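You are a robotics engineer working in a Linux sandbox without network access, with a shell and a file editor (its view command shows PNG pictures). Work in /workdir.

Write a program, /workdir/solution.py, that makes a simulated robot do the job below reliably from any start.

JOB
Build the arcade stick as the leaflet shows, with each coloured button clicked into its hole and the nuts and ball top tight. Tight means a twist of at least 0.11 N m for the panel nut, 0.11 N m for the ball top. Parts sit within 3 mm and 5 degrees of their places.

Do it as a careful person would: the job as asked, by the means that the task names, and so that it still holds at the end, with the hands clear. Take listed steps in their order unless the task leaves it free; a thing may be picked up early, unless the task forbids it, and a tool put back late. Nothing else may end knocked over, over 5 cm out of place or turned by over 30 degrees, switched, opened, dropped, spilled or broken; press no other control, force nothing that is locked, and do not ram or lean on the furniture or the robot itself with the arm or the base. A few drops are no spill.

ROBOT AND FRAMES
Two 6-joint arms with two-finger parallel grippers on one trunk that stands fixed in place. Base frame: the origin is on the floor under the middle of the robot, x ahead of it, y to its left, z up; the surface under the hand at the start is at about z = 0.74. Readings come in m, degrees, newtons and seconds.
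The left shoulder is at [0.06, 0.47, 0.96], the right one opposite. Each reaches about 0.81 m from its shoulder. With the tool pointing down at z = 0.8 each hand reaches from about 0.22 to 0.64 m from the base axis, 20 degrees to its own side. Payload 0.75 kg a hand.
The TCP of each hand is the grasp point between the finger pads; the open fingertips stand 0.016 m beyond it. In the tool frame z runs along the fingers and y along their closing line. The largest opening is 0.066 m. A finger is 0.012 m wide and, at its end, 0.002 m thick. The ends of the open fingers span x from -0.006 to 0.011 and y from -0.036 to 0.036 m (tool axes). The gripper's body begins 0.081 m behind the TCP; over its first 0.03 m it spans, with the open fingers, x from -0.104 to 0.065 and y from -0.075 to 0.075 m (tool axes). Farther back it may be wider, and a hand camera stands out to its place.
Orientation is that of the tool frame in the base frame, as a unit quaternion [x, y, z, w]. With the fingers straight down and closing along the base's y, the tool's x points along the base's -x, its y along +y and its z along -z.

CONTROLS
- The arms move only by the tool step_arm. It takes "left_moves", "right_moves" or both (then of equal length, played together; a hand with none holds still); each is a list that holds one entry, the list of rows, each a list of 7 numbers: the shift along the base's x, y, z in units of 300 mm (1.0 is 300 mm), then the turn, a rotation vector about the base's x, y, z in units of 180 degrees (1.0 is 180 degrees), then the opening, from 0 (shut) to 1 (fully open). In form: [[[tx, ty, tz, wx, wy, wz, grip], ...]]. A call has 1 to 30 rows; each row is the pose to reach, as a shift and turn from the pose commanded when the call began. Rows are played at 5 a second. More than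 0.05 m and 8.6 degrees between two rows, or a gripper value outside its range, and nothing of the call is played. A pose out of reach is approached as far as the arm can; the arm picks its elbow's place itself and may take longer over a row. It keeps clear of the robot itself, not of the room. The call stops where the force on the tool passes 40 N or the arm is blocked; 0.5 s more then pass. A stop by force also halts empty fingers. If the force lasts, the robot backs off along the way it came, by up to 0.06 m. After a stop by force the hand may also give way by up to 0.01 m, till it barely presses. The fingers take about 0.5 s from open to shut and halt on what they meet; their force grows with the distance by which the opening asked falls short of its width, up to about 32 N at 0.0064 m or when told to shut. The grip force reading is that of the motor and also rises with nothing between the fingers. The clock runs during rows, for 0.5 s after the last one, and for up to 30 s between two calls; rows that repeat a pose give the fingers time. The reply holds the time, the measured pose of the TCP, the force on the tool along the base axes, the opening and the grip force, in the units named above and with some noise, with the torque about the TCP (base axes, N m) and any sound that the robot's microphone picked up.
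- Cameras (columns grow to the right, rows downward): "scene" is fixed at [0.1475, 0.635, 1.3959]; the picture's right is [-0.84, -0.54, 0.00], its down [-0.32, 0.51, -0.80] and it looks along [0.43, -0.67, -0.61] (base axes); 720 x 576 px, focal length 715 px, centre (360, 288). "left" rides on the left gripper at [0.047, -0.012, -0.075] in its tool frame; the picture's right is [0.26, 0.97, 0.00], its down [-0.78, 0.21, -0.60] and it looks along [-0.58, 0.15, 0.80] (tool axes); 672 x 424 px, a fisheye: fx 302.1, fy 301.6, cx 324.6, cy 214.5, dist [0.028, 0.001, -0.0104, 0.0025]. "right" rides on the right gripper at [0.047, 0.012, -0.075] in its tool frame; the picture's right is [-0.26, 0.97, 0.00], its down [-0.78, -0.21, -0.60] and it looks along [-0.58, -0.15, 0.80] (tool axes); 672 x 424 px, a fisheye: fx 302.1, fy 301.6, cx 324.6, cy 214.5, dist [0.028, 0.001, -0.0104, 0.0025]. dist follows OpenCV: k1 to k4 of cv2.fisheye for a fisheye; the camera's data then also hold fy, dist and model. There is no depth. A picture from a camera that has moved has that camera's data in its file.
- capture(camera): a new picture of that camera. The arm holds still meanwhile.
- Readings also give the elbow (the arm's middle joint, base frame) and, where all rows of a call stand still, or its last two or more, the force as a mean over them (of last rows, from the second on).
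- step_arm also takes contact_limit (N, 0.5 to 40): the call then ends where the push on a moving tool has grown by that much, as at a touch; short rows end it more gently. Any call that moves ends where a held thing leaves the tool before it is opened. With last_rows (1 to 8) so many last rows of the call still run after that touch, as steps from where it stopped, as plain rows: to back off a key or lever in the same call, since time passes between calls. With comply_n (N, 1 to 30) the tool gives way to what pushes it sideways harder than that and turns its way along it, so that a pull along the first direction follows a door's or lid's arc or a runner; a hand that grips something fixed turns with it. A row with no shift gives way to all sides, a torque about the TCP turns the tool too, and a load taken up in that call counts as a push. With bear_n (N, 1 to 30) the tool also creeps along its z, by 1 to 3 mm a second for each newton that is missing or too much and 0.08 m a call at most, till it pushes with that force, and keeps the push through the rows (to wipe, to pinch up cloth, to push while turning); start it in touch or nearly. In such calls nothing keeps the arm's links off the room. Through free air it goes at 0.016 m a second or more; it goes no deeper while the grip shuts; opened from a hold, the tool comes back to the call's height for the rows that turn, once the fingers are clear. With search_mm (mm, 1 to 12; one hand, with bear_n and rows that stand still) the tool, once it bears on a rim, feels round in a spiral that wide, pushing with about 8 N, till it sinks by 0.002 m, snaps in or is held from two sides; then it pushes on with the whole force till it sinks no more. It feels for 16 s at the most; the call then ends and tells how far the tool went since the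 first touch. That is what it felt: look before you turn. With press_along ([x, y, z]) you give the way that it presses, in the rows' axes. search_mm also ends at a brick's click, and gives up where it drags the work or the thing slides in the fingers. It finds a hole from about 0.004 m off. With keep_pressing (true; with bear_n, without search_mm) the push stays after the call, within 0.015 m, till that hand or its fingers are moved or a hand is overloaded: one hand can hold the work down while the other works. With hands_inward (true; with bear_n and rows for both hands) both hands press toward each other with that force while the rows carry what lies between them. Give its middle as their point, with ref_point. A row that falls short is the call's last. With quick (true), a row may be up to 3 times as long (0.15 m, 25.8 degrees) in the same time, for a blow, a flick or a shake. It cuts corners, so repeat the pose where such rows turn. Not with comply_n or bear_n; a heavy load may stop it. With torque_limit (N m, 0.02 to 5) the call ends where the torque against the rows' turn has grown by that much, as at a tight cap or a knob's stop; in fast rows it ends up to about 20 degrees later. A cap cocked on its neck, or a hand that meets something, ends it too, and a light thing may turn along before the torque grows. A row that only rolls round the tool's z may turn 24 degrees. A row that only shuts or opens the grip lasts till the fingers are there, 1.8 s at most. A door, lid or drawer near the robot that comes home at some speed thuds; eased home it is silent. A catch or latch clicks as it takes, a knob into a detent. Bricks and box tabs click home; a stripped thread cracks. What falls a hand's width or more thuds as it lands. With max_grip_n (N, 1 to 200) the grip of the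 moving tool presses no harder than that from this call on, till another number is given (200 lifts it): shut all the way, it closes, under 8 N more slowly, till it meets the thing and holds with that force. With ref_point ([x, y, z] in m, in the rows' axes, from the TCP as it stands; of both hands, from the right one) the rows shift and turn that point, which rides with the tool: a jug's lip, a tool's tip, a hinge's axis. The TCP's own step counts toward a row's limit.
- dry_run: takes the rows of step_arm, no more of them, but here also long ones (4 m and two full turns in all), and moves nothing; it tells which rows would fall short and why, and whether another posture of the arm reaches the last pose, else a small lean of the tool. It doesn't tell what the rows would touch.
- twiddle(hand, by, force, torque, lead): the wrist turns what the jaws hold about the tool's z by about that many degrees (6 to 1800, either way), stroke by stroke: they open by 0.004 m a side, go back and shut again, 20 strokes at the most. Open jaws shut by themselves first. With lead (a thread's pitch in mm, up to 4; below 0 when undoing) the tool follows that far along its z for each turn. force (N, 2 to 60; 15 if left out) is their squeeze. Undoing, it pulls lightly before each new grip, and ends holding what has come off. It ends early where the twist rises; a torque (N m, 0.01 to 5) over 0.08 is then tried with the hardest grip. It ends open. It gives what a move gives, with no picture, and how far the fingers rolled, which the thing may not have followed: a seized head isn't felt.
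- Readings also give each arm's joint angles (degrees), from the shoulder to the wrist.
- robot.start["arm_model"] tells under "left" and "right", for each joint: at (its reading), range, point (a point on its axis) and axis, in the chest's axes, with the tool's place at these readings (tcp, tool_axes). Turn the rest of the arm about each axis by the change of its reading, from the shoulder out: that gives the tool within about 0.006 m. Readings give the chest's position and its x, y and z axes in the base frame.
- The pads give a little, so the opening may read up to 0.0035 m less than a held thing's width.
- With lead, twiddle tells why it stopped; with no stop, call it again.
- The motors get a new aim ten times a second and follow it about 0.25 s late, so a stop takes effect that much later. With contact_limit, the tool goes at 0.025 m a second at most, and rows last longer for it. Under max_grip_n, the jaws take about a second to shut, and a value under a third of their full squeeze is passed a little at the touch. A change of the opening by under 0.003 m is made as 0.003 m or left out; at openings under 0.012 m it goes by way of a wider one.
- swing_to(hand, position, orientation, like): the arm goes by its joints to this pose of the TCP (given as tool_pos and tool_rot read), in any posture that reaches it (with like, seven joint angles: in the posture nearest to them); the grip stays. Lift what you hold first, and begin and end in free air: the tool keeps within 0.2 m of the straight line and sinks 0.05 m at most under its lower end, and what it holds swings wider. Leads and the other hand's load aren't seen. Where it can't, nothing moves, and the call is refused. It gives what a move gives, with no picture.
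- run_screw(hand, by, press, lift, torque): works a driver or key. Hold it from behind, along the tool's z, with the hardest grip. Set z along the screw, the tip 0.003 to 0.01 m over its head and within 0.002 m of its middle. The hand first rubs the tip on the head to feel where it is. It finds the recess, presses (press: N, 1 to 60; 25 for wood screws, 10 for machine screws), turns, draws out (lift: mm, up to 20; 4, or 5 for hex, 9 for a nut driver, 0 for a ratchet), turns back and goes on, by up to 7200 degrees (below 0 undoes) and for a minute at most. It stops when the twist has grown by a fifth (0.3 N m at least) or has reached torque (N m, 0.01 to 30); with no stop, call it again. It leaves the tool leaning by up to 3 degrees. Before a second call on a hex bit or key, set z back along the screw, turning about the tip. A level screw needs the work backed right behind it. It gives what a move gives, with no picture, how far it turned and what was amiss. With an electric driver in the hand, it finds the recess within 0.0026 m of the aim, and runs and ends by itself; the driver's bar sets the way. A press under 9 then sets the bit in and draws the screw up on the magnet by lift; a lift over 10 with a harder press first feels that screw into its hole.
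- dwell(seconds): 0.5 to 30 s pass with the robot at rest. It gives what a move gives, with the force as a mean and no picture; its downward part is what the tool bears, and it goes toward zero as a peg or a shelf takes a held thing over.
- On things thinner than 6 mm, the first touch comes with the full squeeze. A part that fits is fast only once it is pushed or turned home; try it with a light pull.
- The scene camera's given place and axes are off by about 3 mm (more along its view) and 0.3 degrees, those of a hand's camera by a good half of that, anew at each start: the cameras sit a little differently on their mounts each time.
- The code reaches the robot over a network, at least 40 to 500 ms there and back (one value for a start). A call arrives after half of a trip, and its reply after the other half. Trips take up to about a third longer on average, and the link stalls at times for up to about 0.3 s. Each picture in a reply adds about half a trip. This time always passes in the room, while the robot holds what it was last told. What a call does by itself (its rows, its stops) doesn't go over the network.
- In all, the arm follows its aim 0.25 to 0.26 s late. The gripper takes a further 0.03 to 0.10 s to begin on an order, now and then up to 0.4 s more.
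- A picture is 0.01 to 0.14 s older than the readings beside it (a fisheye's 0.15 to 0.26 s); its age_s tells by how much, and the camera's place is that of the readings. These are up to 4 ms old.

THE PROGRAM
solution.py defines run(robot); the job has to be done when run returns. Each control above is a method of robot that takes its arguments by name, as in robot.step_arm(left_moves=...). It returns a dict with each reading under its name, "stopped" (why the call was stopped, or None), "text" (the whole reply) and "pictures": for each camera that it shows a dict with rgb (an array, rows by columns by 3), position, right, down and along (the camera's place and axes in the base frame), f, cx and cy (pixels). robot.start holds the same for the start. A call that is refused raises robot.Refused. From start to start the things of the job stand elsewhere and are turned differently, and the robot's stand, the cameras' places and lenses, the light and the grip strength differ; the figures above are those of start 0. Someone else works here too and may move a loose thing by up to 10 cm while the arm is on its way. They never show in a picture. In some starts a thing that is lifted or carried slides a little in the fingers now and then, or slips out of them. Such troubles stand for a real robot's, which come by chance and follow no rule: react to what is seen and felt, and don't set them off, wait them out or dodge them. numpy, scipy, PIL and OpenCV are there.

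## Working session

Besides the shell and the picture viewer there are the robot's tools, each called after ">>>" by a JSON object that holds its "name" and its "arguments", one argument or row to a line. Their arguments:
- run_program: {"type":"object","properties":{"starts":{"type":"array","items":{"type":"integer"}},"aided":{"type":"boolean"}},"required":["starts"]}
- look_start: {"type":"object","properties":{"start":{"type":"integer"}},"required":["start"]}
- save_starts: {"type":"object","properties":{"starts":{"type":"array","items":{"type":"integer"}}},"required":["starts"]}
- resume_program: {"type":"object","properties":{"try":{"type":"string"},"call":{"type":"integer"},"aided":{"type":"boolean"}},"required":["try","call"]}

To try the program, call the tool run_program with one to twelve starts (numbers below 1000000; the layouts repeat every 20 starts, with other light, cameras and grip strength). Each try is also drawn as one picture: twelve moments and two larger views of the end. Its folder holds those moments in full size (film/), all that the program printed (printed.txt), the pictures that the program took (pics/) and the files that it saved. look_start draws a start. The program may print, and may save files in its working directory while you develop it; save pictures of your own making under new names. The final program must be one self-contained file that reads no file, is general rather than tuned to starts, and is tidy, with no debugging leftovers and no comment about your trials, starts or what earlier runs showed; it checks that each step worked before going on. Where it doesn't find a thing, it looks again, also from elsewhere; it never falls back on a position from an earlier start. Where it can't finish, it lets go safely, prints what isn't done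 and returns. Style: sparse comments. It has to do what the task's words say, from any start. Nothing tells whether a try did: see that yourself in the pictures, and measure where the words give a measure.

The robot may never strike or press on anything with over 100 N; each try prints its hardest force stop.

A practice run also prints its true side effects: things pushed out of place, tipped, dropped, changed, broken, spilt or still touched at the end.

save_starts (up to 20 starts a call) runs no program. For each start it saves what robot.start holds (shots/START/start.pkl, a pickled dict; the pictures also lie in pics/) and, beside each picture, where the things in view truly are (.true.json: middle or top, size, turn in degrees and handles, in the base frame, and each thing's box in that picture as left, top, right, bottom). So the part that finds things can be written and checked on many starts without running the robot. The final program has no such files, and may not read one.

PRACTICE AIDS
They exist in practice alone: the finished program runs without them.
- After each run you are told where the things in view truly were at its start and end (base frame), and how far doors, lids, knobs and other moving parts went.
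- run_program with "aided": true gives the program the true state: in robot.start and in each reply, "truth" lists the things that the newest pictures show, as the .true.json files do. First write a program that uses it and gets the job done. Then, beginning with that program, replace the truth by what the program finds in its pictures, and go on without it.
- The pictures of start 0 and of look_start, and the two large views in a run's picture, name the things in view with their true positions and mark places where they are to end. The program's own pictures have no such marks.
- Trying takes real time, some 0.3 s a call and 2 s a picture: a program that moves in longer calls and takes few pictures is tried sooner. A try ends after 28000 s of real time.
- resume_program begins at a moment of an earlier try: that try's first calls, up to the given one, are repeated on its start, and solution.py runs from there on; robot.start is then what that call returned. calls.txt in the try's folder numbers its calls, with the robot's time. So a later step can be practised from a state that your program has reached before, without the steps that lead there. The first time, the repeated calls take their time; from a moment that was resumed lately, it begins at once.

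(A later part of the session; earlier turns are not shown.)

```bash
cd /workdir/dev; cat src/e_find.py; cat harness.py common.py s3.py
```

```text
TINTS = {'button': ('red', 'yellow', 'blue', 'white'), 'ball': ('red',), 'nut': ('white', 'black'), 'sleeve': ('black',)}
TILTS = {'button': range(0, 181, 18), 'nut': range(0, 181, 18), 'sleeve': (0, 30, 60, 75, 90), 'washer': (0, 15, 30), 'ball': (0,),
         'joystick': (0, 15, 32, 70, 95, 120), 'board': (0, 15), 'panel': (0, 8)}


def grid(*axes):
    return np.stack(np.meshgrid(*axes, indexing='ij'), -1).reshape(-1, len(axes))


def scene_view(picture):
    return View(picture, frame(picture['position'], np.transpose([picture['right'], picture['down'], picture['along']])))


def find_kit(view):
    """The pose of the case on its mat, from the scene camera; None if it does not show."""
    kit = [Thing('fixed', shape, frame()) for shape in (case_shape(), bench_shape())]
    offsets = grid(*[np.arange(-0.08, 0.08, 0.005)] * 2, [0])
    found = []
    for x, y, yaw in itertools.product((0.42, 0.58), (-0.16, 0, 0.16), np.arange(-30, 31, 3) * DEG):
        pose = frame((x, y, 0), rot(EZ * yaw))
        score = scan([view], [t.put(pose) for t in kit], offsets, 3, 150)[0]
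        found.append((score.max(), shifted(pose, offsets[score.argmax()])))
    pose = max(found, key=lambda f: f[0])[1]
    fit = align([view], [t.put(pose) for t in kit], spread((5, 5, 3), (0.3, 0.3, 2)), pivot=pose[:3, 3] + MAT * EZ)
    if not fit or fit.share < 0.25:
        return None
    pose = moved(pose, fit.d, fit.pivot)
    return frame(apply(pose, MAT * EZ) * (1, 1, 0), rot(EZ * heading(pose[:3, 0])))


def ground(P, things):
    """The height of the highest level block under each point."""
    z = np.full(len(P), TABLE)
    for thing in things:
        Q = apply(inv(thing.pose), P)[:, :2]
        drums = [((x - r, y - r), (x + r, y + r, top)) for x, y, r, _, top in thing.shape.drums]
        for low, high in thing.shape.boxes + drums if thing.axis[2] > 0.99 else ():
            z = np.maximum(z, ((Q > low[:2]) & (Q < high[:2])).all(1) * (high[2] + thing.at[2]))
    return z


def resting(thing, things):
    """The thing, raised or lowered till it rests on the others."""
    P = apply(thing.pose, thing.shape.skin)
    return thing.put(shifted(thing.pose, (ground(P, things) - P[:, 2]).max() * EZ))


def blobs(views, known, P):
    """The places on the grid P where the views agree on a clump of edges that the known things do not explain."""
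    shape, P = P.shape[:2], P.reshape(-1, 3).copy()
    P[:, 2] = ground(P, [t for t in known if t.kind in ('case', 'bench', 'panel')]) + 0.012
    total, count = np.zeros((2, len(P)))
    for view in views:
        size, way = view.edge_field()
        for u, v in np.round(view.project(seen_edges(view, [t for t in known if len(t.shape.P) or t.shape.balls])[0])).astype(int):
            size[max(v - 3, 0):v + 4, max(u - 3, 0):u + 4] = 0
        plain, c, s = (cv2.GaussianBlur(size * k, (0, 0), 9) for k in (1, np.cos(way), np.sin(way)))
        uv = view.project(P)
        seen = view.shows(uv) & (norm(P - view.eye, axis=1) < view.focal[0] / 700)
        total += seen * np.log(view.sample(plain - np.hypot(c, s), uv.reshape(*shape, 2)).ravel() + 0.01)
        count += seen
    value = ndimage.gaussian_filter((np.exp(total / np.maximum(count, 1)) * (count > 1)).reshape(shape), 1.5)
    peaks = np.nonzero(((value == ndimage.maximum_filter(value, 5)) & (value > 0.04)).ravel())[0]
    return P[peaks[np.argsort(-value.ravel()[peaks])]]


def best_views(views, place, size, known, count=4):
    """The views that show the place best, from different sides."""
    P = place + size * grid((-0.4, 0, 0.4), (-0.4, 0, 0.4), (0, 0.4))
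    worth = []
    for view in views:
        seen = view.shows(view.project(P))
        for thing in known:
            seen &= ~thing.hides(P, view.eye, -2 * MM) | (thing.distance(P) < 0)
        worth.append(seen.mean() ** 2 / max(norm(place - view.eye) * 300 / view.focal[0], 0.15) ** 1.5)
    worth, chosen = np.array(worth), []
    while len(chosen) < count and worth.max() > 1.0:
        chosen.append(views[worth.argmax()])
        worth *= [1 - np.exp(-(angle(v.eye - place, chosen[-1].eye - place) / (20 * DEG)) ** 2) * (0.7 + 0.3 * (v is chosen[-1])) for v in views]
    return chosen


def turns(kind, tilts):
    """Orientations of a part, spread evenly over these tilts in degrees."""
    spins = {'joystick': range(0, 180, 15), 'board': range(0, 360, 12), 'panel': range(0, 360, 4)}.get(kind, (0,))
    return [rot(level(way) * tilt * DEG) @ rot(EZ * spin * DEG) for tilt in tilts for spin in spins
            for way in np.linspace(0, 2 * np.pi, max(1, round(20 * np.sin(tilt * DEG))), endpoint=False)]


def tint(P, views, known):
    """The name of the colour that the pictures show at these points."""
    pixels = []
    for view in views:
        uv = view.project(P)
        seen = view.shows(uv)
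        for thing in known:
            seen &= ~thing.hides(P, view.eye, MM)
        white = np.percentile(view.rgb[::8, ::8][view.free[::8, ::8]], 80, axis=0)
        pixels.append(view.sample(view.rgb, uv[None])[0][seen] / white)
    r, g, b = np.vstack(pixels).T
    shares = {'red': r > 1.6 * np.maximum(g, b) + 0.05, 'yellow': (g > 1.5 * b + 0.05) & (r > 0.8 * g) & (r < 1.6 * g), 'blue': b > 1.5 * r + 0.08}
    shares = {name: mask.sum() / (len(r) + 1) for name, mask in shares.items()}
    name = max(shares, key=shares.get)
    return name if shares[name] > 0.35 else 'black' if (r + g + b < 0.9).sum() > 0.6 * len(r) else 'white'


def polish(part, views, known, cov):
    """A copy of the part, fitted to the pictures and with its colour; None if it cannot be what they show."""
    near = [t for t in known if t.kind != 'room' and t.distance(part.middle[None])[0] < part.size + 0.05]
    for reaches in ((5, 4, 3), (3, 2, 2)) if part.size < 0.05 else ((9, 7, 5), (5, 4, 3), (3, 2, 2)):
        sets = [seen_edges(view, [part], near) for view in views]
        shown = [(view, edges) for view, edges in zip(views, sets) if len(edges[0]) > 5]
        if not shown:
            return None
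        fit = Fit(*zip(*shown), part.middle, cov, np.zeros(6), reaches, slack=1.5)
        part = part.put(moved(part.pose, fit.d, fit.pivot))
    part.merit, part.share = fit.matched - 0.35 * fit.count, fit.matched / (fit.count + 10)
    if part.kind in TINTS:
        part.colour = tint(part.middle + 0.7 * (apply(part.pose, part.shape.skin) - part.middle), views, near)
    return part if part.colour in TINTS.get(part.kind, [None]) else None


def hunt(kind, place, views, known, tilts):
    """The part of this kind that fits the pictures best near the place, or None."""
    part = Thing(kind, SHAPES[kind], frame())
    small = part.size < 0.05
    step, reach = (3 * MM, 5) if small else (6 * MM, round(0.4 * part.size / (6 * MM)))
    side = step * np.arange(-reach, reach + 1)
    offsets = grid(side, side, (-0.01, -0.005, 0, 0.005) if small else (-0.007, 0.002))
    floor = [t for t in known if t.kind in ('case', 'bench', 'panel')]
    found = []
    for R in turns(kind, tilts):
        guess = resting(part.put(frame(place - R @ part.middle, R)), floor)
        score, weight = scan(views, [guess], offsets, 2 if small else 4, 40 if small else 60)
        found.append((score.max() / np.sqrt(weight + 1), guess.put(shifted(guess.pose, offsets[score.argmax()]))))
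    found = sorted(found, key=lambda f: -f[0])[:8]
    fits = [polish(guess, views, known, spread(0.7 * step / MM, (6, 6, 5) if max(tilts) else (3, 3, 5))) for _, guess in found]
    return max(filter(None, fits), key=lambda p: p.merit, default=None)


def recognise(kinds, place, views, known, tumbled):
    """The part, of one of these kinds, that explains best what the views show at the place; None if none does."""
    views = kinds and best_views(views, place, Thing(None, SHAPES[kinds[0]], frame()).size, known)
    if len(views) < 2:
        return None
    colour = tint(place + grid(*[(-0.005, 0, 0.005)] * 3), views, [])
    kinds = [kind for kind in kinds if colour in ('black', 'white') or colour in TINTS.get(kind, [colour])]
    fits = [hunt(kind, place, views, known, TILTS[kind] if tumbled else (0,)) for kind in kinds]
    note('blob', place, colour, fits)
    return max(filter(None, fits), key=lambda p: p.merit, default=None)


def overlap(a, b):
    return min(a.distance(apply(b.pose, b.shape.skin)).min(), b.distance(apply(a.pose, a.shape.skin)).min(), a.distance(b.middle[None])[0]) < -3 * MM


import pickle as _pickle, sys as _sys, time as _time
LOG = []
_out = open('out.txt', 'w')
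np.set_printoptions(precision=2, suppress=True, linewidth=220)
def say(*a):
    print(len(Spy.calls), *a, file=_out); _out.flush()
def keep(tag, **kw):
    kw = {k: (dict(rgb=v.rgb, pose=v.pose.copy(), focal=v.focal, centre=v.centre, dist=v.dist, free=np.packbits(v.free), tool=getattr(v, 'tool', None), width=getattr(v, 'width', None)) if isinstance(v, View) else copy.deepcopy(v)) for k, v in kw.items()}
    _pickle.dump((tag, len(Spy.calls), kw), _log); _log.flush()
_log = open('log.pkl', 'wb')
def mmdeg(d): return np.r_[d[:3] * 1e3, d[3:] / DEG]
class Spy:
    calls = []
    def __init__(s, robot): s.robot = robot; s.start = robot.start; s.Refused = robot.Refused; s.truth = robot.start.get('truth'); s.clock = 0
    def __getattr__(s, name):
        def call(**kw):
            r = getattr(s.robot, name)(**kw); Spy.calls.append(name)
            if r.get('truth'): s.truth = r['truth']
            s.clock = r.get('clock', s.clock)
            extra = [l for l in r['text'].split('\n') if (l.split(':')[0] not in r or 'heard' in l) and 'joints allow' not in l]
            if name != 'capture' and (extra or r['stopped']): say('   >>', name, r['stopped'], extra)
            keep('call', name=name, kw=kw, reply={k: v for k, v in r.items() if k != 'pictures'})
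            return r
        return call

CELL = []
def K(p): return apply(inv(CELL[0].bench.pose), p) * 1e3
def tell(p): return f'{p.name} {K(p.middle).round(1)} t{p.tilt / DEG:.0f} s{getattr(p, "share", 0):.2f}'
def state(c):
    arms = [{k: v for k, v in vars(a).items() if k not in ('robot', 'held', 'reply')} for a in c.arms]
    parts = [{k: v for k, v in vars(p).items() if k != 'shape'} for p in c.parts]
    slots = [(c.parts.index(s.part) if s.part else None, s.done, s.tries) for s in c.slots]
    return len(Spy.calls), c.bench.pose, c.case.pose, arms, parts, slots, {k: v for k, v in vars(c).items() if k in ('lost_at', 'scene')}
def restore(robot):
    import base64, zlib
    n, kit, case, arms, parts, slots, lost = _pickle.loads(zlib.decompress(base64.b64decode(CK)))
    Spy.calls += [0] * n; c = object.__new__(Job); c.robot = robot; CELL.append(c); vars(c).update(lost); c.steps = steps()
    c.case, c.bench, c.room, c.tray = (Thing(k, s, kit) for k, s in (('case', case_shape()), ('bench', bench_shape()), ('room', room_shape()), ('tray', tray_shape()))); c.case.pose = case
    c.parts = []
    for p in parts: t = Thing(p['kind'], SHAPES[p['kind']], None); vars(t).update(p); c.parts.append(t)
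    for s, (k, s.done, s.tries) in zip(c.slots, slots): s.part = None if k is None else c.parts[k]
    c.arms = c.left, c.right = object.__new__(Arm), object.__new__(Arm); r = robot.dwell(seconds=0.5)
    for a, s in zip(c.arms, arms): vars(a).update(s); a.robot = robot; a.held = None; a.read(r)
    return c
T0 = _time.time()
def note(tag, *a):
    if tag == 'look':
        arm, v, f = a
        say('look', arm.name, K(arm.at), *(('innov', mmdeg(-f.d), 'n %d sh %.2f' % (f.count, f.share), 'sd', np.sqrt(np.diag(f.cov))[:3] * 1e3) if f else ()), '' if v.sure else 'BAD')
        w = copy.copy(v)
        if v.sure: w.pose = inv(moved(np.eye(4), f.d, f.pivot)) @ v.pose
        c = CELL[0]
        keep('look', view=w, hand=arm.name, q=arm.q, sure=v.sure, kit=c.bench.pose, case=c.case.pose, parts=[(p.kind, p.pose, p.colour, p.fitted) for p in c.parts])
    elif tag == 'scene': say('scene', *((mmdeg(a[1].d), a[1].share) if a[1] else ())); keep('scene', view=a[0])
    elif tag == 'refit':
        p, vs, f = a
        say('  refit', p.kind, *((mmdeg(f.d), 'n %d sh %.2f' % (f.count, f.share), 'sd', mmdeg(np.sqrt(np.diag(f.cov))), '->', K(moved(p.pose, f.d, f.pivot)[:3, 3])) if f else ('none',)))
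        if f: keep('refit', kind=p.kind, before=p.pose, pose=moved(p.pose, f.d, f.pivot))
    elif tag == 'at pick': say('  at pick err', mmdeg(gap(a[0].pose, a[1])), a[2])
    elif tag == 'shut': say('  shut width %.1f of %.1f' % (a[0].width * 1e3, a[1].width * 1e3), a[0].reply[a[0].name + '_grasp_force'])
    elif tag == 'sink': say('sink', K(a[0] / 1e3), *a[1:])
    elif tag == 'blob': say('blob', K(a[0]).round(), a[1], ' '.join(f"{p.kind[:3]}:{p.share:.2f}/{p.merit:.0f}/t{p.tilt / DEG:.0f}" for p in a[2] if p))
    elif tag in ('found', 'gone'): say(tag, tell(a[0]))
    elif tag == 'shaft': say(tag, K(apply(a[0].pose, .086 * EZ)), a[0].axis)
    elif tag == 'plan': say('PLAN', tell(a[0]), a[2].name, 'cost %.2f lean %.0f' % (a[1], angle(a[3].pose[:3, 2], -EZ) / DEG))
    elif tag == 'stage': say('STAGE', tell(a[0]), a[1].name, 'lean %.0f' % (angle(a[2].pose[:3, 2], -EZ) / DEG), '->', tell(a[0].put(a[3])))
    elif tag == 'SLOT':
        say('SLOT', a[1].name, a[1].nominal[:2, 3] * 1e3, 'clock', a[0].robot.clock, 'real %.0f cpu %.0f' % (_time.time() - T0, _time.process_time()))
        say('truth', [(x['name'][:9], x['centre'], x['yaw'], x['tilt']) for x in a[0].robot.truth or () if x['name'] == 'top panel' or x['centre'][2] > .79])
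        _pickle.dump(state(a[0]), open(f'ck_{len(Spy.calls)}.pkl', 'wb'))
    else: say(tag, *a)

def run(robot):
    robot = Spy(robot)
    if 'CK' in globals(): c = restore(robot)
    else:
        c = Job(robot); CELL.append(c); keep('truth', truth=robot.truth)
        c.prepare(); c.search()
    c.build(); c.park(c.arms)
    say('END', [s.name for st in c.steps for s in st if not s.done], 'clock', robot.clock, 'real %.0f cpu %.0f' % (_time.time() - T0, _time.process_time()))
```

```bash
cd /workdir/dev; cat src/a_geom.py
```

```text
"""Builds the arcade stick. Poses are in the base frame; the kit's own measures are from the floor under the case's middle."""
import collections
import copy
import functools
import itertools

import cv2
import numpy as np
from scipy import ndimage
from scipy.linalg import block_diag
from scipy.spatial.transform import Rotation

MM = 1e-3
DEG = np.pi / 180
EX, EY, EZ = np.eye(3)
norm = np.linalg.norm


class Trouble(Exception):
    """A step did not work out."""


def rot(v):
    return cv2.Rodrigues(np.asarray(v, float))[0]


def rotvec(R):
    return Rotation.from_matrix(R).as_rotvec()


def unit(v):
    return v / np.maximum(norm(v, axis=-1, keepdims=True), 1e-12)


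def frame(p=(0, 0, 0), R=np.eye(3)):
    T = np.eye(4)
    T[:3, :3], T[:3, 3] = R, p
    return T


def inv(T):
    return frame(-T[:3, :3].T @ T[:3, 3], T[:3, :3].T)


def apply(T, P):
    return np.asarray(P) @ T[:3, :3].T + T[:3, 3]


def moved(T, d, pivot=None):
    """T shifted by d[:3] and turned by d[3:] about the pivot, its own origin if none is given."""
    pivot = T[:3, 3] if pivot is None else pivot
    R = rot(d[3:])
    return frame(pivot + d[:3] + R @ (T[:3, 3] - pivot), R @ T[:3, :3])


def shifted(T, v):
    return frame(T[:3, 3] + v, T[:3, :3])


def gap(A, B):
    return np.r_[A[:3, 3] - B[:3, 3], rotvec(A[:3, :3] @ B[:3, :3].T)]


def angle(a, b):
    return np.arccos(np.clip(unit(a) @ unit(b), -1, 1))


def wrap(a, period=2 * np.pi):
    return (a + period / 2) % period - period / 2


def heading(v):
    return np.arctan2(v[1], v[0])


def level(a):
    return np.array([np.cos(a), np.sin(a), 0.0])


def spread(shift, turn):
    """Covariance of a pose from its deviations in mm and degrees."""
    return np.diag(np.r_[np.broadcast_to(shift, 3) * MM, np.broadcast_to(turn, 3) * DEG] ** 2 + 1e-12)


class View:
    """A picture with its lens and its camera's pose."""

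    GAIN = 30000

    def __init__(self, picture, pose):
        self.rgb, self.pose = picture['rgb'], pose
        self.focal = np.array([picture['f'], picture.get('fy', picture['f'])])
        self.centre = np.array([picture['cx'], picture['cy']])
        self.dist = picture['dist'] if picture.get('model') == 'fisheye' else None
        smooth = cv2.GaussianBlur(self.rgb.astype(np.float32) / 255, (0, 0), 0.8) ** 0.8
        self.slopes = [cv2.Sobel(smooth, cv2.CV_32F, k, 1 - k, scale=self.GAIN / 8).astype(np.int16) for k in (1, 0)]
        self.free = np.zeros(self.rgb.shape[:2], bool)
        self.free[3:-3, 3:-3] = True
        if self.dist is not None:
            v, u = np.indices(self.free.shape)
            self.free &= np.hypot(u - self.centre[0], v - self.centre[1]) < 325
        self.maps = {}

    @property
    def eye(self):
        return self.pose[:3, 3]

    def bend(self, t):
        (k1, k2, k3, k4), s = self.dist, t * t
        return 1 + s * (k1 + s * (k2 + s * (k3 + s * k4)))

    def project(self, P):
        q = (np.asarray(P) - self.eye) @ self.pose[:3, :3]
        if self.dist is None:
            return q[..., :2] / np.maximum(q[..., 2:], 1e-3) * self.focal + self.centre
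        r = np.sqrt(q[..., 0] ** 2 + q[..., 1] ** 2 + 1e-18)
        t = np.arctan2(r, q[..., 2])
        return q[..., :2] * (t * self.bend(np.minimum(t, 1.4)) / r)[..., None] * self.focal + self.centre

    def ray(self, uv):
        m = (np.asarray(uv, float) - self.centre) / self.focal
        if self.dist is None:
            return unit(np.concatenate([m, np.ones_like(m[..., :1])], -1)) @ self.pose[:3, :3].T
        t = bent = norm(m, axis=-1, keepdims=True)
        for _ in range(5):
            t = bent / self.bend(t)
        return np.concatenate([unit(m) * np.sin(t), np.cos(t)], -1) @ self.pose[:3, :3].T

    def hit(self, uv, z):
        d = self.ray(uv)
        return self.eye + d * ((z - self.eye[2]) / d[..., 2:])

    def shows(self, uv):
        h, w = self.free.shape
        i = np.round(uv).astype(int)
        return self.free[np.clip(i[..., 1], 0, h - 1), np.clip(i[..., 0], 0, w - 1)]

    @staticmethod
    def sample(image, uv):
        grid = uv.reshape(-1, uv.shape[-2], 2).astype(np.float32)
        return cv2.remap(image, grid, None, cv2.INTER_LINEAR).reshape(uv.shape[:-1] + image.shape[2:])

    def normals(self, P, T):
        uv = self.project(P)
        t = unit(self.project(P + T * 1e-4) - uv)
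        return uv, np.stack([t[..., 1], -t[..., 0]], -1)

    def flow(self, P, pivot):
        """How the points move in the picture as their body shifts and turns about the pivot."""
        steps = [np.broadcast_to(e, P.shape) for e in np.eye(3)] + [np.cross(e, P - pivot) for e in np.eye(3)]
        return np.moveaxis(self.project(P + 1e-5 * np.array(steps)) - self.project(P), 0, -1) / 1e-5

    def edge_field(self):
        """For each pixel: how clear an edge it is on, and twice the angle of that edge's normal."""
        gx, gy = (g.astype(np.float32) / self.GAIN for g in self.slopes)
        xx, yy, xy = (np.einsum('ijk,ijk->ij', a, b) for a, b in ((gx, gx), (gy, gy), (gx, gy)))
        return np.clip((np.sqrt(xx + yy) - 0.008) / 0.045, 0, 1) * self.free, np.arctan2(2 * xy, xx - yy)

    def edge_maps(self, blur):
        """For eight directions, how much edge there is around each pixel; at half the size for a wide blur."""
        if blur not in self.maps:
            size, way = self.edge_field()
            maps = [size * np.square(np.square(np.maximum(np.cos(way - np.float32(k * np.pi / 4)), 0))) for k in range(8)]
            if blur >= 2:
                maps = [cv2.resize(m, None, fx=0.5, fy=0.5, interpolation=cv2.INTER_AREA) for m in maps]
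            maps = np.array([cv2.GaussianBlur(m, (0, 0), blur / 2 if blur >= 2 else blur) for m in maps])
            self.maps[blur] = (maps - 0.7 * maps.mean(0)).astype(np.float16)
        return self.maps[blur]

    def edge_score(self, uv, n, blur):
        """How well edges with these normals show at these pixels."""
        maps = self.edge_maps(blur)
        i = (uv + 0.5).astype(np.int32) >> int(blur >= 2)
        way = np.round(np.arctan2(n[..., 1], n[..., 0]) / (np.pi / 8)).astype(int) % 8
        return maps[way, np.clip(i[..., 1], 0, maps.shape[1] - 1), np.clip(i[..., 0], 0, maps.shape[2] - 1)].astype(np.float32)

    def peaks(self, uv, n, reach):
        """Along each normal, at every half pixel: the exact place of an edge there, and its strength."""
        o = np.arange(-reach - 0.5, reach + 0.51, 0.5)
        line = uv[:, None] + o[:, None] * n[:, None]
        gx, gy = (self.sample(g, line) / self.GAIN for g in self.slopes)
        nx, ny = n[:, 0, None, None], n[:, 1, None, None]
        across, along = norm(gx * nx + gy * ny, axis=2), norm(gx * ny - gy * nx, axis=2)
        a, b, c = across[:, :-2], across[:, 1:-1], across[:, 2:]
        peak = (b >= a) & (b > c) & (b > 1.5 * along[:, 1:-1]) & (b > 0.01)
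        return o[1:-1] + peak * 0.25 * (a - c) / np.minimum(a - 2 * b + c, -1e-9), peak * b

    def find_edges(self, uv, n, reach):
        """Distance to the likeliest edge along each normal, and its weight."""
        off, size = self.peaks(uv, n, reach)
        best = np.arange(len(uv)), (np.sqrt(np.minimum(size, 0.12)) * np.exp(-0.5 * (off / (0.6 * reach)) ** 2)).argmax(1)
        return off[best], np.minimum(size[best] / 0.04, 1)


class Shape:
    """Edges, round sides and solid blocks of a body. Sizes are given in mm."""

    step = 1.2

    def __init__(self):
        self.P, self.T, self.W = np.zeros((0, 3)), np.zeros((0, 3)), np.zeros(0)
        self.boxes, self.drums, self.sides, self.balls = [], [], [], []

    def add(self, P, T, weight):
        self.P, self.T = np.vstack([self.P, P * MM]), np.vstack([self.T, np.broadcast_to(T, P.shape)])
        self.W = np.r_[self.W, np.full(len(P), weight)]

    def line(self, a, b, weight=1.0):
        a, b = np.array(a, float), np.array(b, float)
        n = max(2, int(norm(b - a) / self.step))
        self.add(a + (b - a) * ((np.arange(n) + 0.5) / n)[:, None], unit(b - a), weight)

    def loop(self, corners, z, weight=1.0):
        for a, b in zip(corners, corners[1:] + corners[:1]):
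            self.line((*a, z), (*b, z), weight)

    def circle(self, centre, r, weight=1.0, start=0.0, span=2 * np.pi):
        n = max(int(1.6 * span), int(r * span / self.step))
        a = start + span * (np.arange(n) + 0.5) / n
        self.add(np.array(centre) + r * np.c_[np.cos(a), np.sin(a), 0 * a], np.c_[-np.sin(a), np.cos(a), 0 * a], weight)

    def outline(self, x, y, z, r=0.0, weight=1.0):
        for k in range(2):
            self.line((x[k], y[0] + r, z), (x[k], y[1] - r, z), weight)
            self.line((x[0] + r, y[k], z), (x[1] - r, y[k], z), weight)
        if r > 2:
            for k, c in enumerate([(x[1] - r, y[1] - r), (x[0] + r, y[1] - r), (x[0] + r, y[0] + r), (x[1] - r, y[0] + r)]):
                self.circle((*c, z), r, weight, k * np.pi / 2, np.pi / 2)

    def solid(self, x, y, z):
        self.boxes.append(np.sort(np.array([x, y, z], float)).T * MM)

    def box(self, x, y, z, weight=1.0):
        self.solid(x, y, z)
        for h in z:
            self.outline(x, y, h, 0, weight)
        for c in itertools.product(x, y):
            self.line((*c, z[0]), (*c, z[1]), weight)

    def drum(self, r, z, at=(0, 0), rims=(1.0, 1.0), weight=1.0):
        self.drums.append(np.array([*at, r, *z]) * MM)
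        if weight:
            self.sides.append((self.drums[-1], weight))
        for h, w in zip(z, rims):
            if w:
                self.circle((*at, h), r, w)

    def bounds(self):
        corners = self.boxes + [[(x - r, y - r, z0), (x + r, y + r, z1)] for x, y, r, z0, z1 in self.drums]
        corners = np.vstack(corners + [[centre - r, centre + r] for centre, r in self.balls])
        return corners.min(0), corners.max(0)

    def edges(self, eye):
        """Points, tangents and weights of the edges, with the outlines of round parts as the eye sees them."""
        P, T, W = [self.P], [self.T], [self.W]
        for (x, y, r, z0, z1), weight in self.sides:
            d = eye[:2] - (x, y)
            if norm(d) > 1.2 * r:
                n = max(1, int((z1 - z0) / MM / self.step))
                for a in heading(d) + np.array([-1, 1]) * np.arccos(r / norm(d)):
                    P.append(r * level(a) + np.c_[np.full(n, x), np.full(n, y), z0 + (z1 - z0) * (np.arange(n) + 0.5) / n])
                    T.append(np.tile(EZ, (n, 1)))
                    W.append(np.full(n, weight))
        for centre, r in self.balls:
            d = eye - centre
            e1 = unit(np.cross(d, (0.3, 0.5, 0.1)))
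            e2, a, k = np.cross(unit(d), e1), np.arange(90)[:, None] * np.pi / 45, r * r / (d @ d)
            P.append(centre + k * d + r * np.sqrt(1 - k) * (np.cos(a) * e1 + np.sin(a) * e2))
            T.append(np.cos(a) * e2 - np.sin(a) * e1)
            W.append(np.ones(90))
        return np.vstack(P), np.vstack(T), np.concatenate(W)

    def hides(self, P, eye, grow=-0.3 * MM):
        """Which points lie behind the solids."""
        d = (eye - P)[:, None] + 1e-12
        hidden = np.zeros(len(P), bool)
        if self.boxes:
            B = np.array(self.boxes)
            a, b = (B[:, 0] - grow - P[:, None]) / d, (B[:, 1] + grow - P[:, None]) / d
            hidden |= (np.maximum(np.minimum(a, b).max(2), 0) < np.minimum(np.maximum(a, b).min(2), 1)).any(1)
        if self.drums:
            x, y, r, z0, z1 = np.array(self.drums).T
            px, py, dd = P[:, :1] - x, P[:, 1:2] - y, (d[..., :2] ** 2).sum(2)
            mid = -(px * d[..., 0] + py * d[..., 1]) / dd
            half = np.sqrt(np.maximum(mid ** 2 - (px ** 2 + py ** 2 - (r + grow) ** 2) / dd, 0))
            a, b = (z0 - grow - P[:, 2:]) / d[..., 2], (z1 + grow - P[:, 2:]) / d[..., 2]
            first = np.maximum(np.maximum(np.minimum(a, b), mid - half), 0)
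            hidden |= (first < np.minimum(np.minimum(np.maximum(a, b), mid + half), 1)).any(1)
        for centre, r in self.balls:
            t = np.clip(((centre - P) * d[:, 0]).sum(1) / (d[:, 0] ** 2).sum(1), 0, 1)
            hidden |= norm(P + t[:, None] * d[:, 0] - centre, axis=1) < r + grow
        return hidden

    def skin(self):
        """Some points on the outside."""
        P = np.vstack([self.edges(eye)[0] for eye in np.eye(3)])
        return P[::max(1, len(P) // 250)]

    def distance(self, P):
        """Distance of each point from the solids, below zero inside."""
        best = np.full(len(P), 1.0)
        parts = []
        if self.boxes:
            B = np.array(self.boxes)
            parts.append(np.maximum(B[:, 0] - P[:, None], P[:, None] - B[:, 1]))
        if self.drums:
            x, y, r, z0, z1 = np.array(self.drums).T
            parts.append(np.stack([np.hypot(P[:, :1] - x, P[:, 1:2] - y) - r, np.maximum(z0 - P[:, 2:], P[:, 2:] - z1)], -1))
        for out in parts:
            best = np.minimum(best, (norm(np.maximum(out, 0), axis=2) + np.minimum(out.max(2), 0)).min(1))
        for centre, r in self.balls:
            best = np.minimum(best, norm(P - centre, axis=1) - r)
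        return best


class Thing:
    def __init__(self, kind, shape, pose, colour=None):
        self.kind, self.shape, self.pose, self.colour = kind, shape, pose, colour
        self.fitted = False

    @property
    def at(self):
        return self.pose[:3, 3]

    @property
    def axis(self):
        return self.pose[:3, 2]

    @property
    def name(self):
        return f'{self.colour} button' if self.kind == 'button' else self.kind

    @property
    def tilt(self):
        return angle(self.axis, EZ)

    @property
    def middle(self):
        return apply(self.pose, sum(self.shape.bounds) / 2)

    @property
    def size(self):
        return (self.shape.bounds[1] - self.shape.bounds[0]).max()

    def distance(self, P):
        return self.shape.distance(apply(inv(self.pose), P))

    def hides(self, P, eye, grow):
        back = inv(self.pose)
        return self.shape.hides(apply(back, P), apply(back, eye), grow)

    def put(self, pose):
        other = copy.copy(self)
        other.pose = pose
        return other


def seen_edges(view, things, others=()):
    """The edges of the things that neither they, the others nor the fingers hide."""
    parts = []
    for thing in things:
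        P, T, W = thing.shape.edges(apply(inv(thing.pose), view.eye))
        parts.append((apply(thing.pose, P), T @ thing.pose[:3, :3].T, W))
    P, T, W = (np.concatenate(x) for x in zip(*parts))
    uv = view.project(P)
    length = np.cumsum(np.minimum(norm(view.project(P + T * Shape.step * MM) - uv, axis=1) / 4, 1))
    keep = np.nonzero(view.shows(uv) & (np.diff(np.floor(length), prepend=0) > 0))[0]
    for group, grow in ((things, -0.3 * MM), (others, 0.7 * MM)):
        for thing in group:
            keep = keep[~thing.hides(P[keep], view.eye, grow)]
    return P[keep], T[keep], W[keep]


class Fit:
    """The motion d about a pivot that lays model edges on those of the pictures; each picture may slip by `slack` pixels."""

    def __init__(self, views, sets, pivot, cov, d, reaches, slack=1e-3):
        self.pivot, slips = pivot, np.eye(len(views))
        prior, x = block_diag(np.linalg.inv(cov), np.eye(2 * len(views)) / slack ** 2), np.r_[d, np.zeros(2 * len(views))]
        for reach in reaches:
            motion, rows = moved(np.eye(4), x[:6], pivot), []
            for view, (P, T, W), own in zip(views, sets, slips):
                P = apply(motion, P)
                uv, n = view.normals(P, T @ motion[:3, :3].T)
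                off, w = view.find_edges(uv + own @ x[6:].reshape(-1, 2), n, reach)
                rows.append((np.c_[np.einsum('ij,ijk->ik', n, view.flow(P, pivot + x[:3])), np.kron(own, n)], off, w * W, W))
            J, off, w, W = (np.concatenate(column) for column in zip(*rows))
            step = 0 * x
            for scale in (0.5, 0.35, 0.3):
                soft = w / (1 + ((off - J @ step) / (scale * reach)) ** 2) ** 2
                info = (J.T * soft) @ J
                step = np.linalg.solve(info + prior, (J.T * soft) @ off - prior @ x)
            x = x + step
        self.d, self.info, self.cov, self.count = x[:6], info[:6, :6], np.linalg.inv(info + prior)[:6, :6], W.sum()
        self.matched = (w * np.exp(-((off - J @ step) / 0.9) ** 2)).sum()
        self.share = self.matched / self.count
        self.merit = self.matched - 0.5 * x @ prior @ x
        self.unbiased = self.d + np.linalg.solve(self.info + np.linalg.inv(spread(30, 10)), prior[:6] @ x)


def guesses(views, sets, pivot, cov, count):
    """The likeliest motions on a grid over the directions in which the picture is most in doubt."""
    sizes, axes = np.linalg.eigh(cov)
    root = axes * np.sqrt(np.maximum(sizes, 0))
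    thin = max(1, sum(len(s[0]) for s in sets) // 350)
    data = [(view, *view.normals(P[::thin], T[::thin]), view.flow(P[::thin], pivot), W[::thin])
            for view, (P, T, W) in zip(views, sets)]
    A = np.vstack([np.einsum('ij,ijk->ik', n, flow) for _, _, n, flow, _ in data]) @ root
    _, pixels, ways = np.linalg.svd(A / np.sqrt(len(A)), full_matrices=False)
    for step in (1.5, 2.5, 4.0, 6.0):
        halves = (2.7 * pixels[:4] / step + 0.5).astype(int)
        if np.prod(2 * halves + 1) < 9000:
            break
    grid = np.stack(np.meshgrid(*[np.arange(-h, h + 1) for h in halves], indexing='ij'), -1) * step / pixels[:4]
    D = grid @ ways[:4] @ root.T
    score = sum(view.edge_score(uv + (D @ flow.reshape(-1, 6).T).reshape(D.shape[:-1] + (-1, 2)), n, max(1.5, 0.8 * step)) @ W
                for view, uv, n, flow, W in data)
    score = score * np.exp(-0.015 * (grid ** 2).sum(-1))
    peak = score == ndimage.maximum_filter(score, 3)
    return D[peak][np.argsort(-score[peak])[:count]], step


def rivals(views, sets, pivot, cov, d, count=160, reach=16):
    """The best of many quick fits that start from around d."""
    motion, prior, rows = moved(np.eye(4), d, pivot), np.linalg.inv(cov), []
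    thin = max(1, sum(len(s[0]) for s in sets) // 300)
    for view, (P, T, W) in zip(views, sets):
        P = apply(motion, P[::thin])
        uv, n = view.normals(P, T[::thin] @ motion[:3, :3].T)
        rows.append((np.einsum('ij,ijk->ik', n, view.flow(P, pivot + d[:3])), *view.peaks(uv, n, reach), thin * W[::thin]))
    J, off, size, W = (np.concatenate(x) for x in zip(*rows))
    size, outer, points = np.minimum(size / 0.04, 1), (J[:, :, None] * J[:, None]).reshape(-1, 36), np.arange(len(J))
    root = np.linalg.cholesky(np.linalg.inv(J.T @ J / len(J) / 5 ** 2 + prior))
    D = np.random.default_rng(0).normal(size=(count, 6)) @ root.T
    for blur in (2.5, 1.7, 1.1, 0.7):
        mass, pull = (ndimage.gaussian_filter1d(x, 2 * blur, mode='constant') * 5 * blur for x in (size, size * off))
        pull = pull / (mass + 1e-9)
        for _ in range(3):
            at = points, np.clip(np.round(2 * (D @ J.T + reach)).astype(int), 0, 4 * reach)
            w = W * np.minimum(mass[at], 1)
            D = np.linalg.solve((w @ outer).reshape(-1, 6, 6) + prior, ((w * pull[at]) @ J - prior @ d)[..., None])[..., 0]
    merit = w.sum(1) - 0.5 * (((d + D) @ prior) * (d + D)).sum(1)
    best = []
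    for k in np.argsort(-merit)[:30]:
        if all(np.abs(J @ (D[k] - other)).max() > 2 for other in best):
            best.append(D[k])
    return d + np.array(best[:3])


def align(views, things, cov, others=(), pivot=None, tries=3):
    """Fits things, as one rigid body, to the pictures; None where too little of them is in view."""
    pivot = things[0].at if pivot is None else pivot

    def edges(d):
        there = [t.put(moved(t.pose, d, pivot)) for t in things]
        back = inv(moved(np.eye(4), d, pivot))
        found = [(v, seen_edges(v, there, others)) for v in views]
        found = [(v, (apply(back, P), T @ back[:3, :3].T, W)) for v, (P, T, W) in found if len(P) > 5]
        return tuple(zip(*found)) if sum(len(s[0]) for _, s in found) > 15 else None

    def best_of(starts, reaches):
        return max((Fit(*data, pivot, cov, d, reaches) for d in starts), key=lambda f: f.merit)

    data = edges(np.zeros(6))
    if data is None:
        return None
    starts, step = guesses(*data, pivot, cov, tries)
    best = best_of(starts, (2 * step + 1, step + 2, 3, 2))
    for _ in range(3):
        data = edges(best.d)
        if data is None:
            return None
        last = Fit(*data, pivot, cov, best.d, (3, 2, 2))
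        best = best_of(rivals(*data, pivot, cov, last.d), (3, 2, 2))
        if best.merit < 1.02 * last.merit:
            return max(best, last, key=lambda f: f.merit)
    return best


def scan(views, things, offsets, blur, count):
    """How well the things' edges show when they are shifted by each offset, and how much edge is in view."""
    score, weight = np.zeros(len(offsets)), 0.0
    for view in views:
        P, T, W = seen_edges(view, things)
        thin = max(1, len(P) // count)
        if len(P) > 3:
            P, T, W = P[::thin], T[::thin], W[::thin] * thin
            score += view.edge_score(view.project(P + offsets[:, None]), view.normals(P, T)[1], blur) @ W
            weight += W.sum()
    return score, weight
```

```bash
cd /workdir/dev; grep -nE "SLOT|TROUBLE|>>|END" /workdir/runs/034_start7/out.txt | cut -c1-170 | head -80
```

```text
356:250 SLOT joystick [ 2. 70.] clock 626.5 real 381 cpu 91
402:294 SLOT board [-48. -30.] clock 704.5 real 437 cpu 92
435:324 SLOT panel [0. 0.] clock 757.5 real 474 cpu 94
449:340    >> step_arm stopped in row 4 (left hand): the held thing left the tool; the commanded pose is now the measured one []
450:340 TROUBLE the left hand did not get through: stopped in row 4 (left hand): the held thing left the tool; the commanded pose is now the measured one
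452:346 SLOT panel [0. 0.] clock 803.5 real 498 cpu 95
537:404 SLOT nut [ -64. -104.] clock 904.6 real 564 cpu 100
607:514 SLOT nut [  64. -104.] clock 1265.4 real 897 cpu 106
668:626 SLOT nut [-64. 104.] clock 1637.5 real 1228 cpu 112
725:725 SLOT nut [ 64. 104.] clock 1987.1 real 1519 cpu 117
803:860 SLOT blue button [20. 14.] clock 2417.4 real 1861 cpu 130
841:896    >> step_arm None ['heard: snap']
843:897 SLOT red button [ 32. -20.] clock 2485.4 real 1903 cpu 133
893:943    >> step_arm None ['heard: snap']
895:944 SLOT yellow button [ 32. -56.] clock 2566.3 real 1958 cpu 136
949:990    >> step_arm None ['heard: snap']
951:991 SLOT white button [ 26. -92.] clock 2641.9 real 2020 cpu 139
995:1033    >> step_arm None ['heard: snap']
997:1034 SLOT white button [-18.  14.] clock 2716.0 real 2074 cpu 142
1035:1071    >> step_arm None ['heard: snap']
1037:1072 SLOT yellow button [ -6. -20.] clock 2780.5 real 2122 cpu 144
1071:1105    >> step_arm None ['heard: snap']
1073:1106 SLOT blue button [ -6. -56.] clock 2836.5 real 2165 cpu 146
1231:1219 TROUBLE the blue button does not go into its place
1243:1232 SLOT blue button [ -6. -56.] clock 3055.7 real 2321 cpu 153
1284:1271    >> step_arm None ['heard: snap']
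1286:1272 SLOT red button [-12. -92.] clock 3126.9 real 2366 cpu 155
1326:1309    >> step_arm None ['heard: snap']
1328:1310 SLOT sleeve [ 2. 70.] clock 3191.4 real 2413 cpu 157
1388:1373 SLOT washer [ 2. 70.] clock 3318.0 real 2479 cpu 160
1427:1408 SLOT ball [ 2. 70.] clock 3380.9 real 2524 cpu 162
1488:1504 TROUBLE the right hand did not get through: out of reach
1490:1508 SLOT ball [ 2. 70.] clock 3581.0 real 2617 cpu 174
1501:1525 TROUBLE the right hand did not get through: out of reach
1503:1529 SLOT ball [ 2. 70.] clock 3633.4 real 2637 cpu 175
1511:1543 TROUBLE the right hand did not get through: out of reach
1513:1547 SLOT ball [ 2. 70.] clock 3680.6 real 2657 cpu 176
1521:1561 TROUBLE the right hand did not get through: out of reach
1523:1565 SLOT ball [ 2. 70.] clock 3726.6 real 2676 cpu 178
1531:1579 TROUBLE the right hand did not get through: out of reach
1533:1583 SLOT ball [ 2. 70.] clock 3772.4 real 2697 cpu 179
1541:1597 TROUBLE the right hand did not get through: out of reach
1543:1601 SLOT ball [ 2. 70.] clock 3819.2 real 2717 cpu 180
1551:1615 TROUBLE the right hand did not get through: out of reach
1553:1619 SLOT ball [ 2. 70.] clock 3865.2 real 2738 cpu 181
1561:1633 TROUBLE the right hand did not get through: out of reach
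1563:1637 END ['ball'] clock 3911.3 real 2759 cpu 183
```

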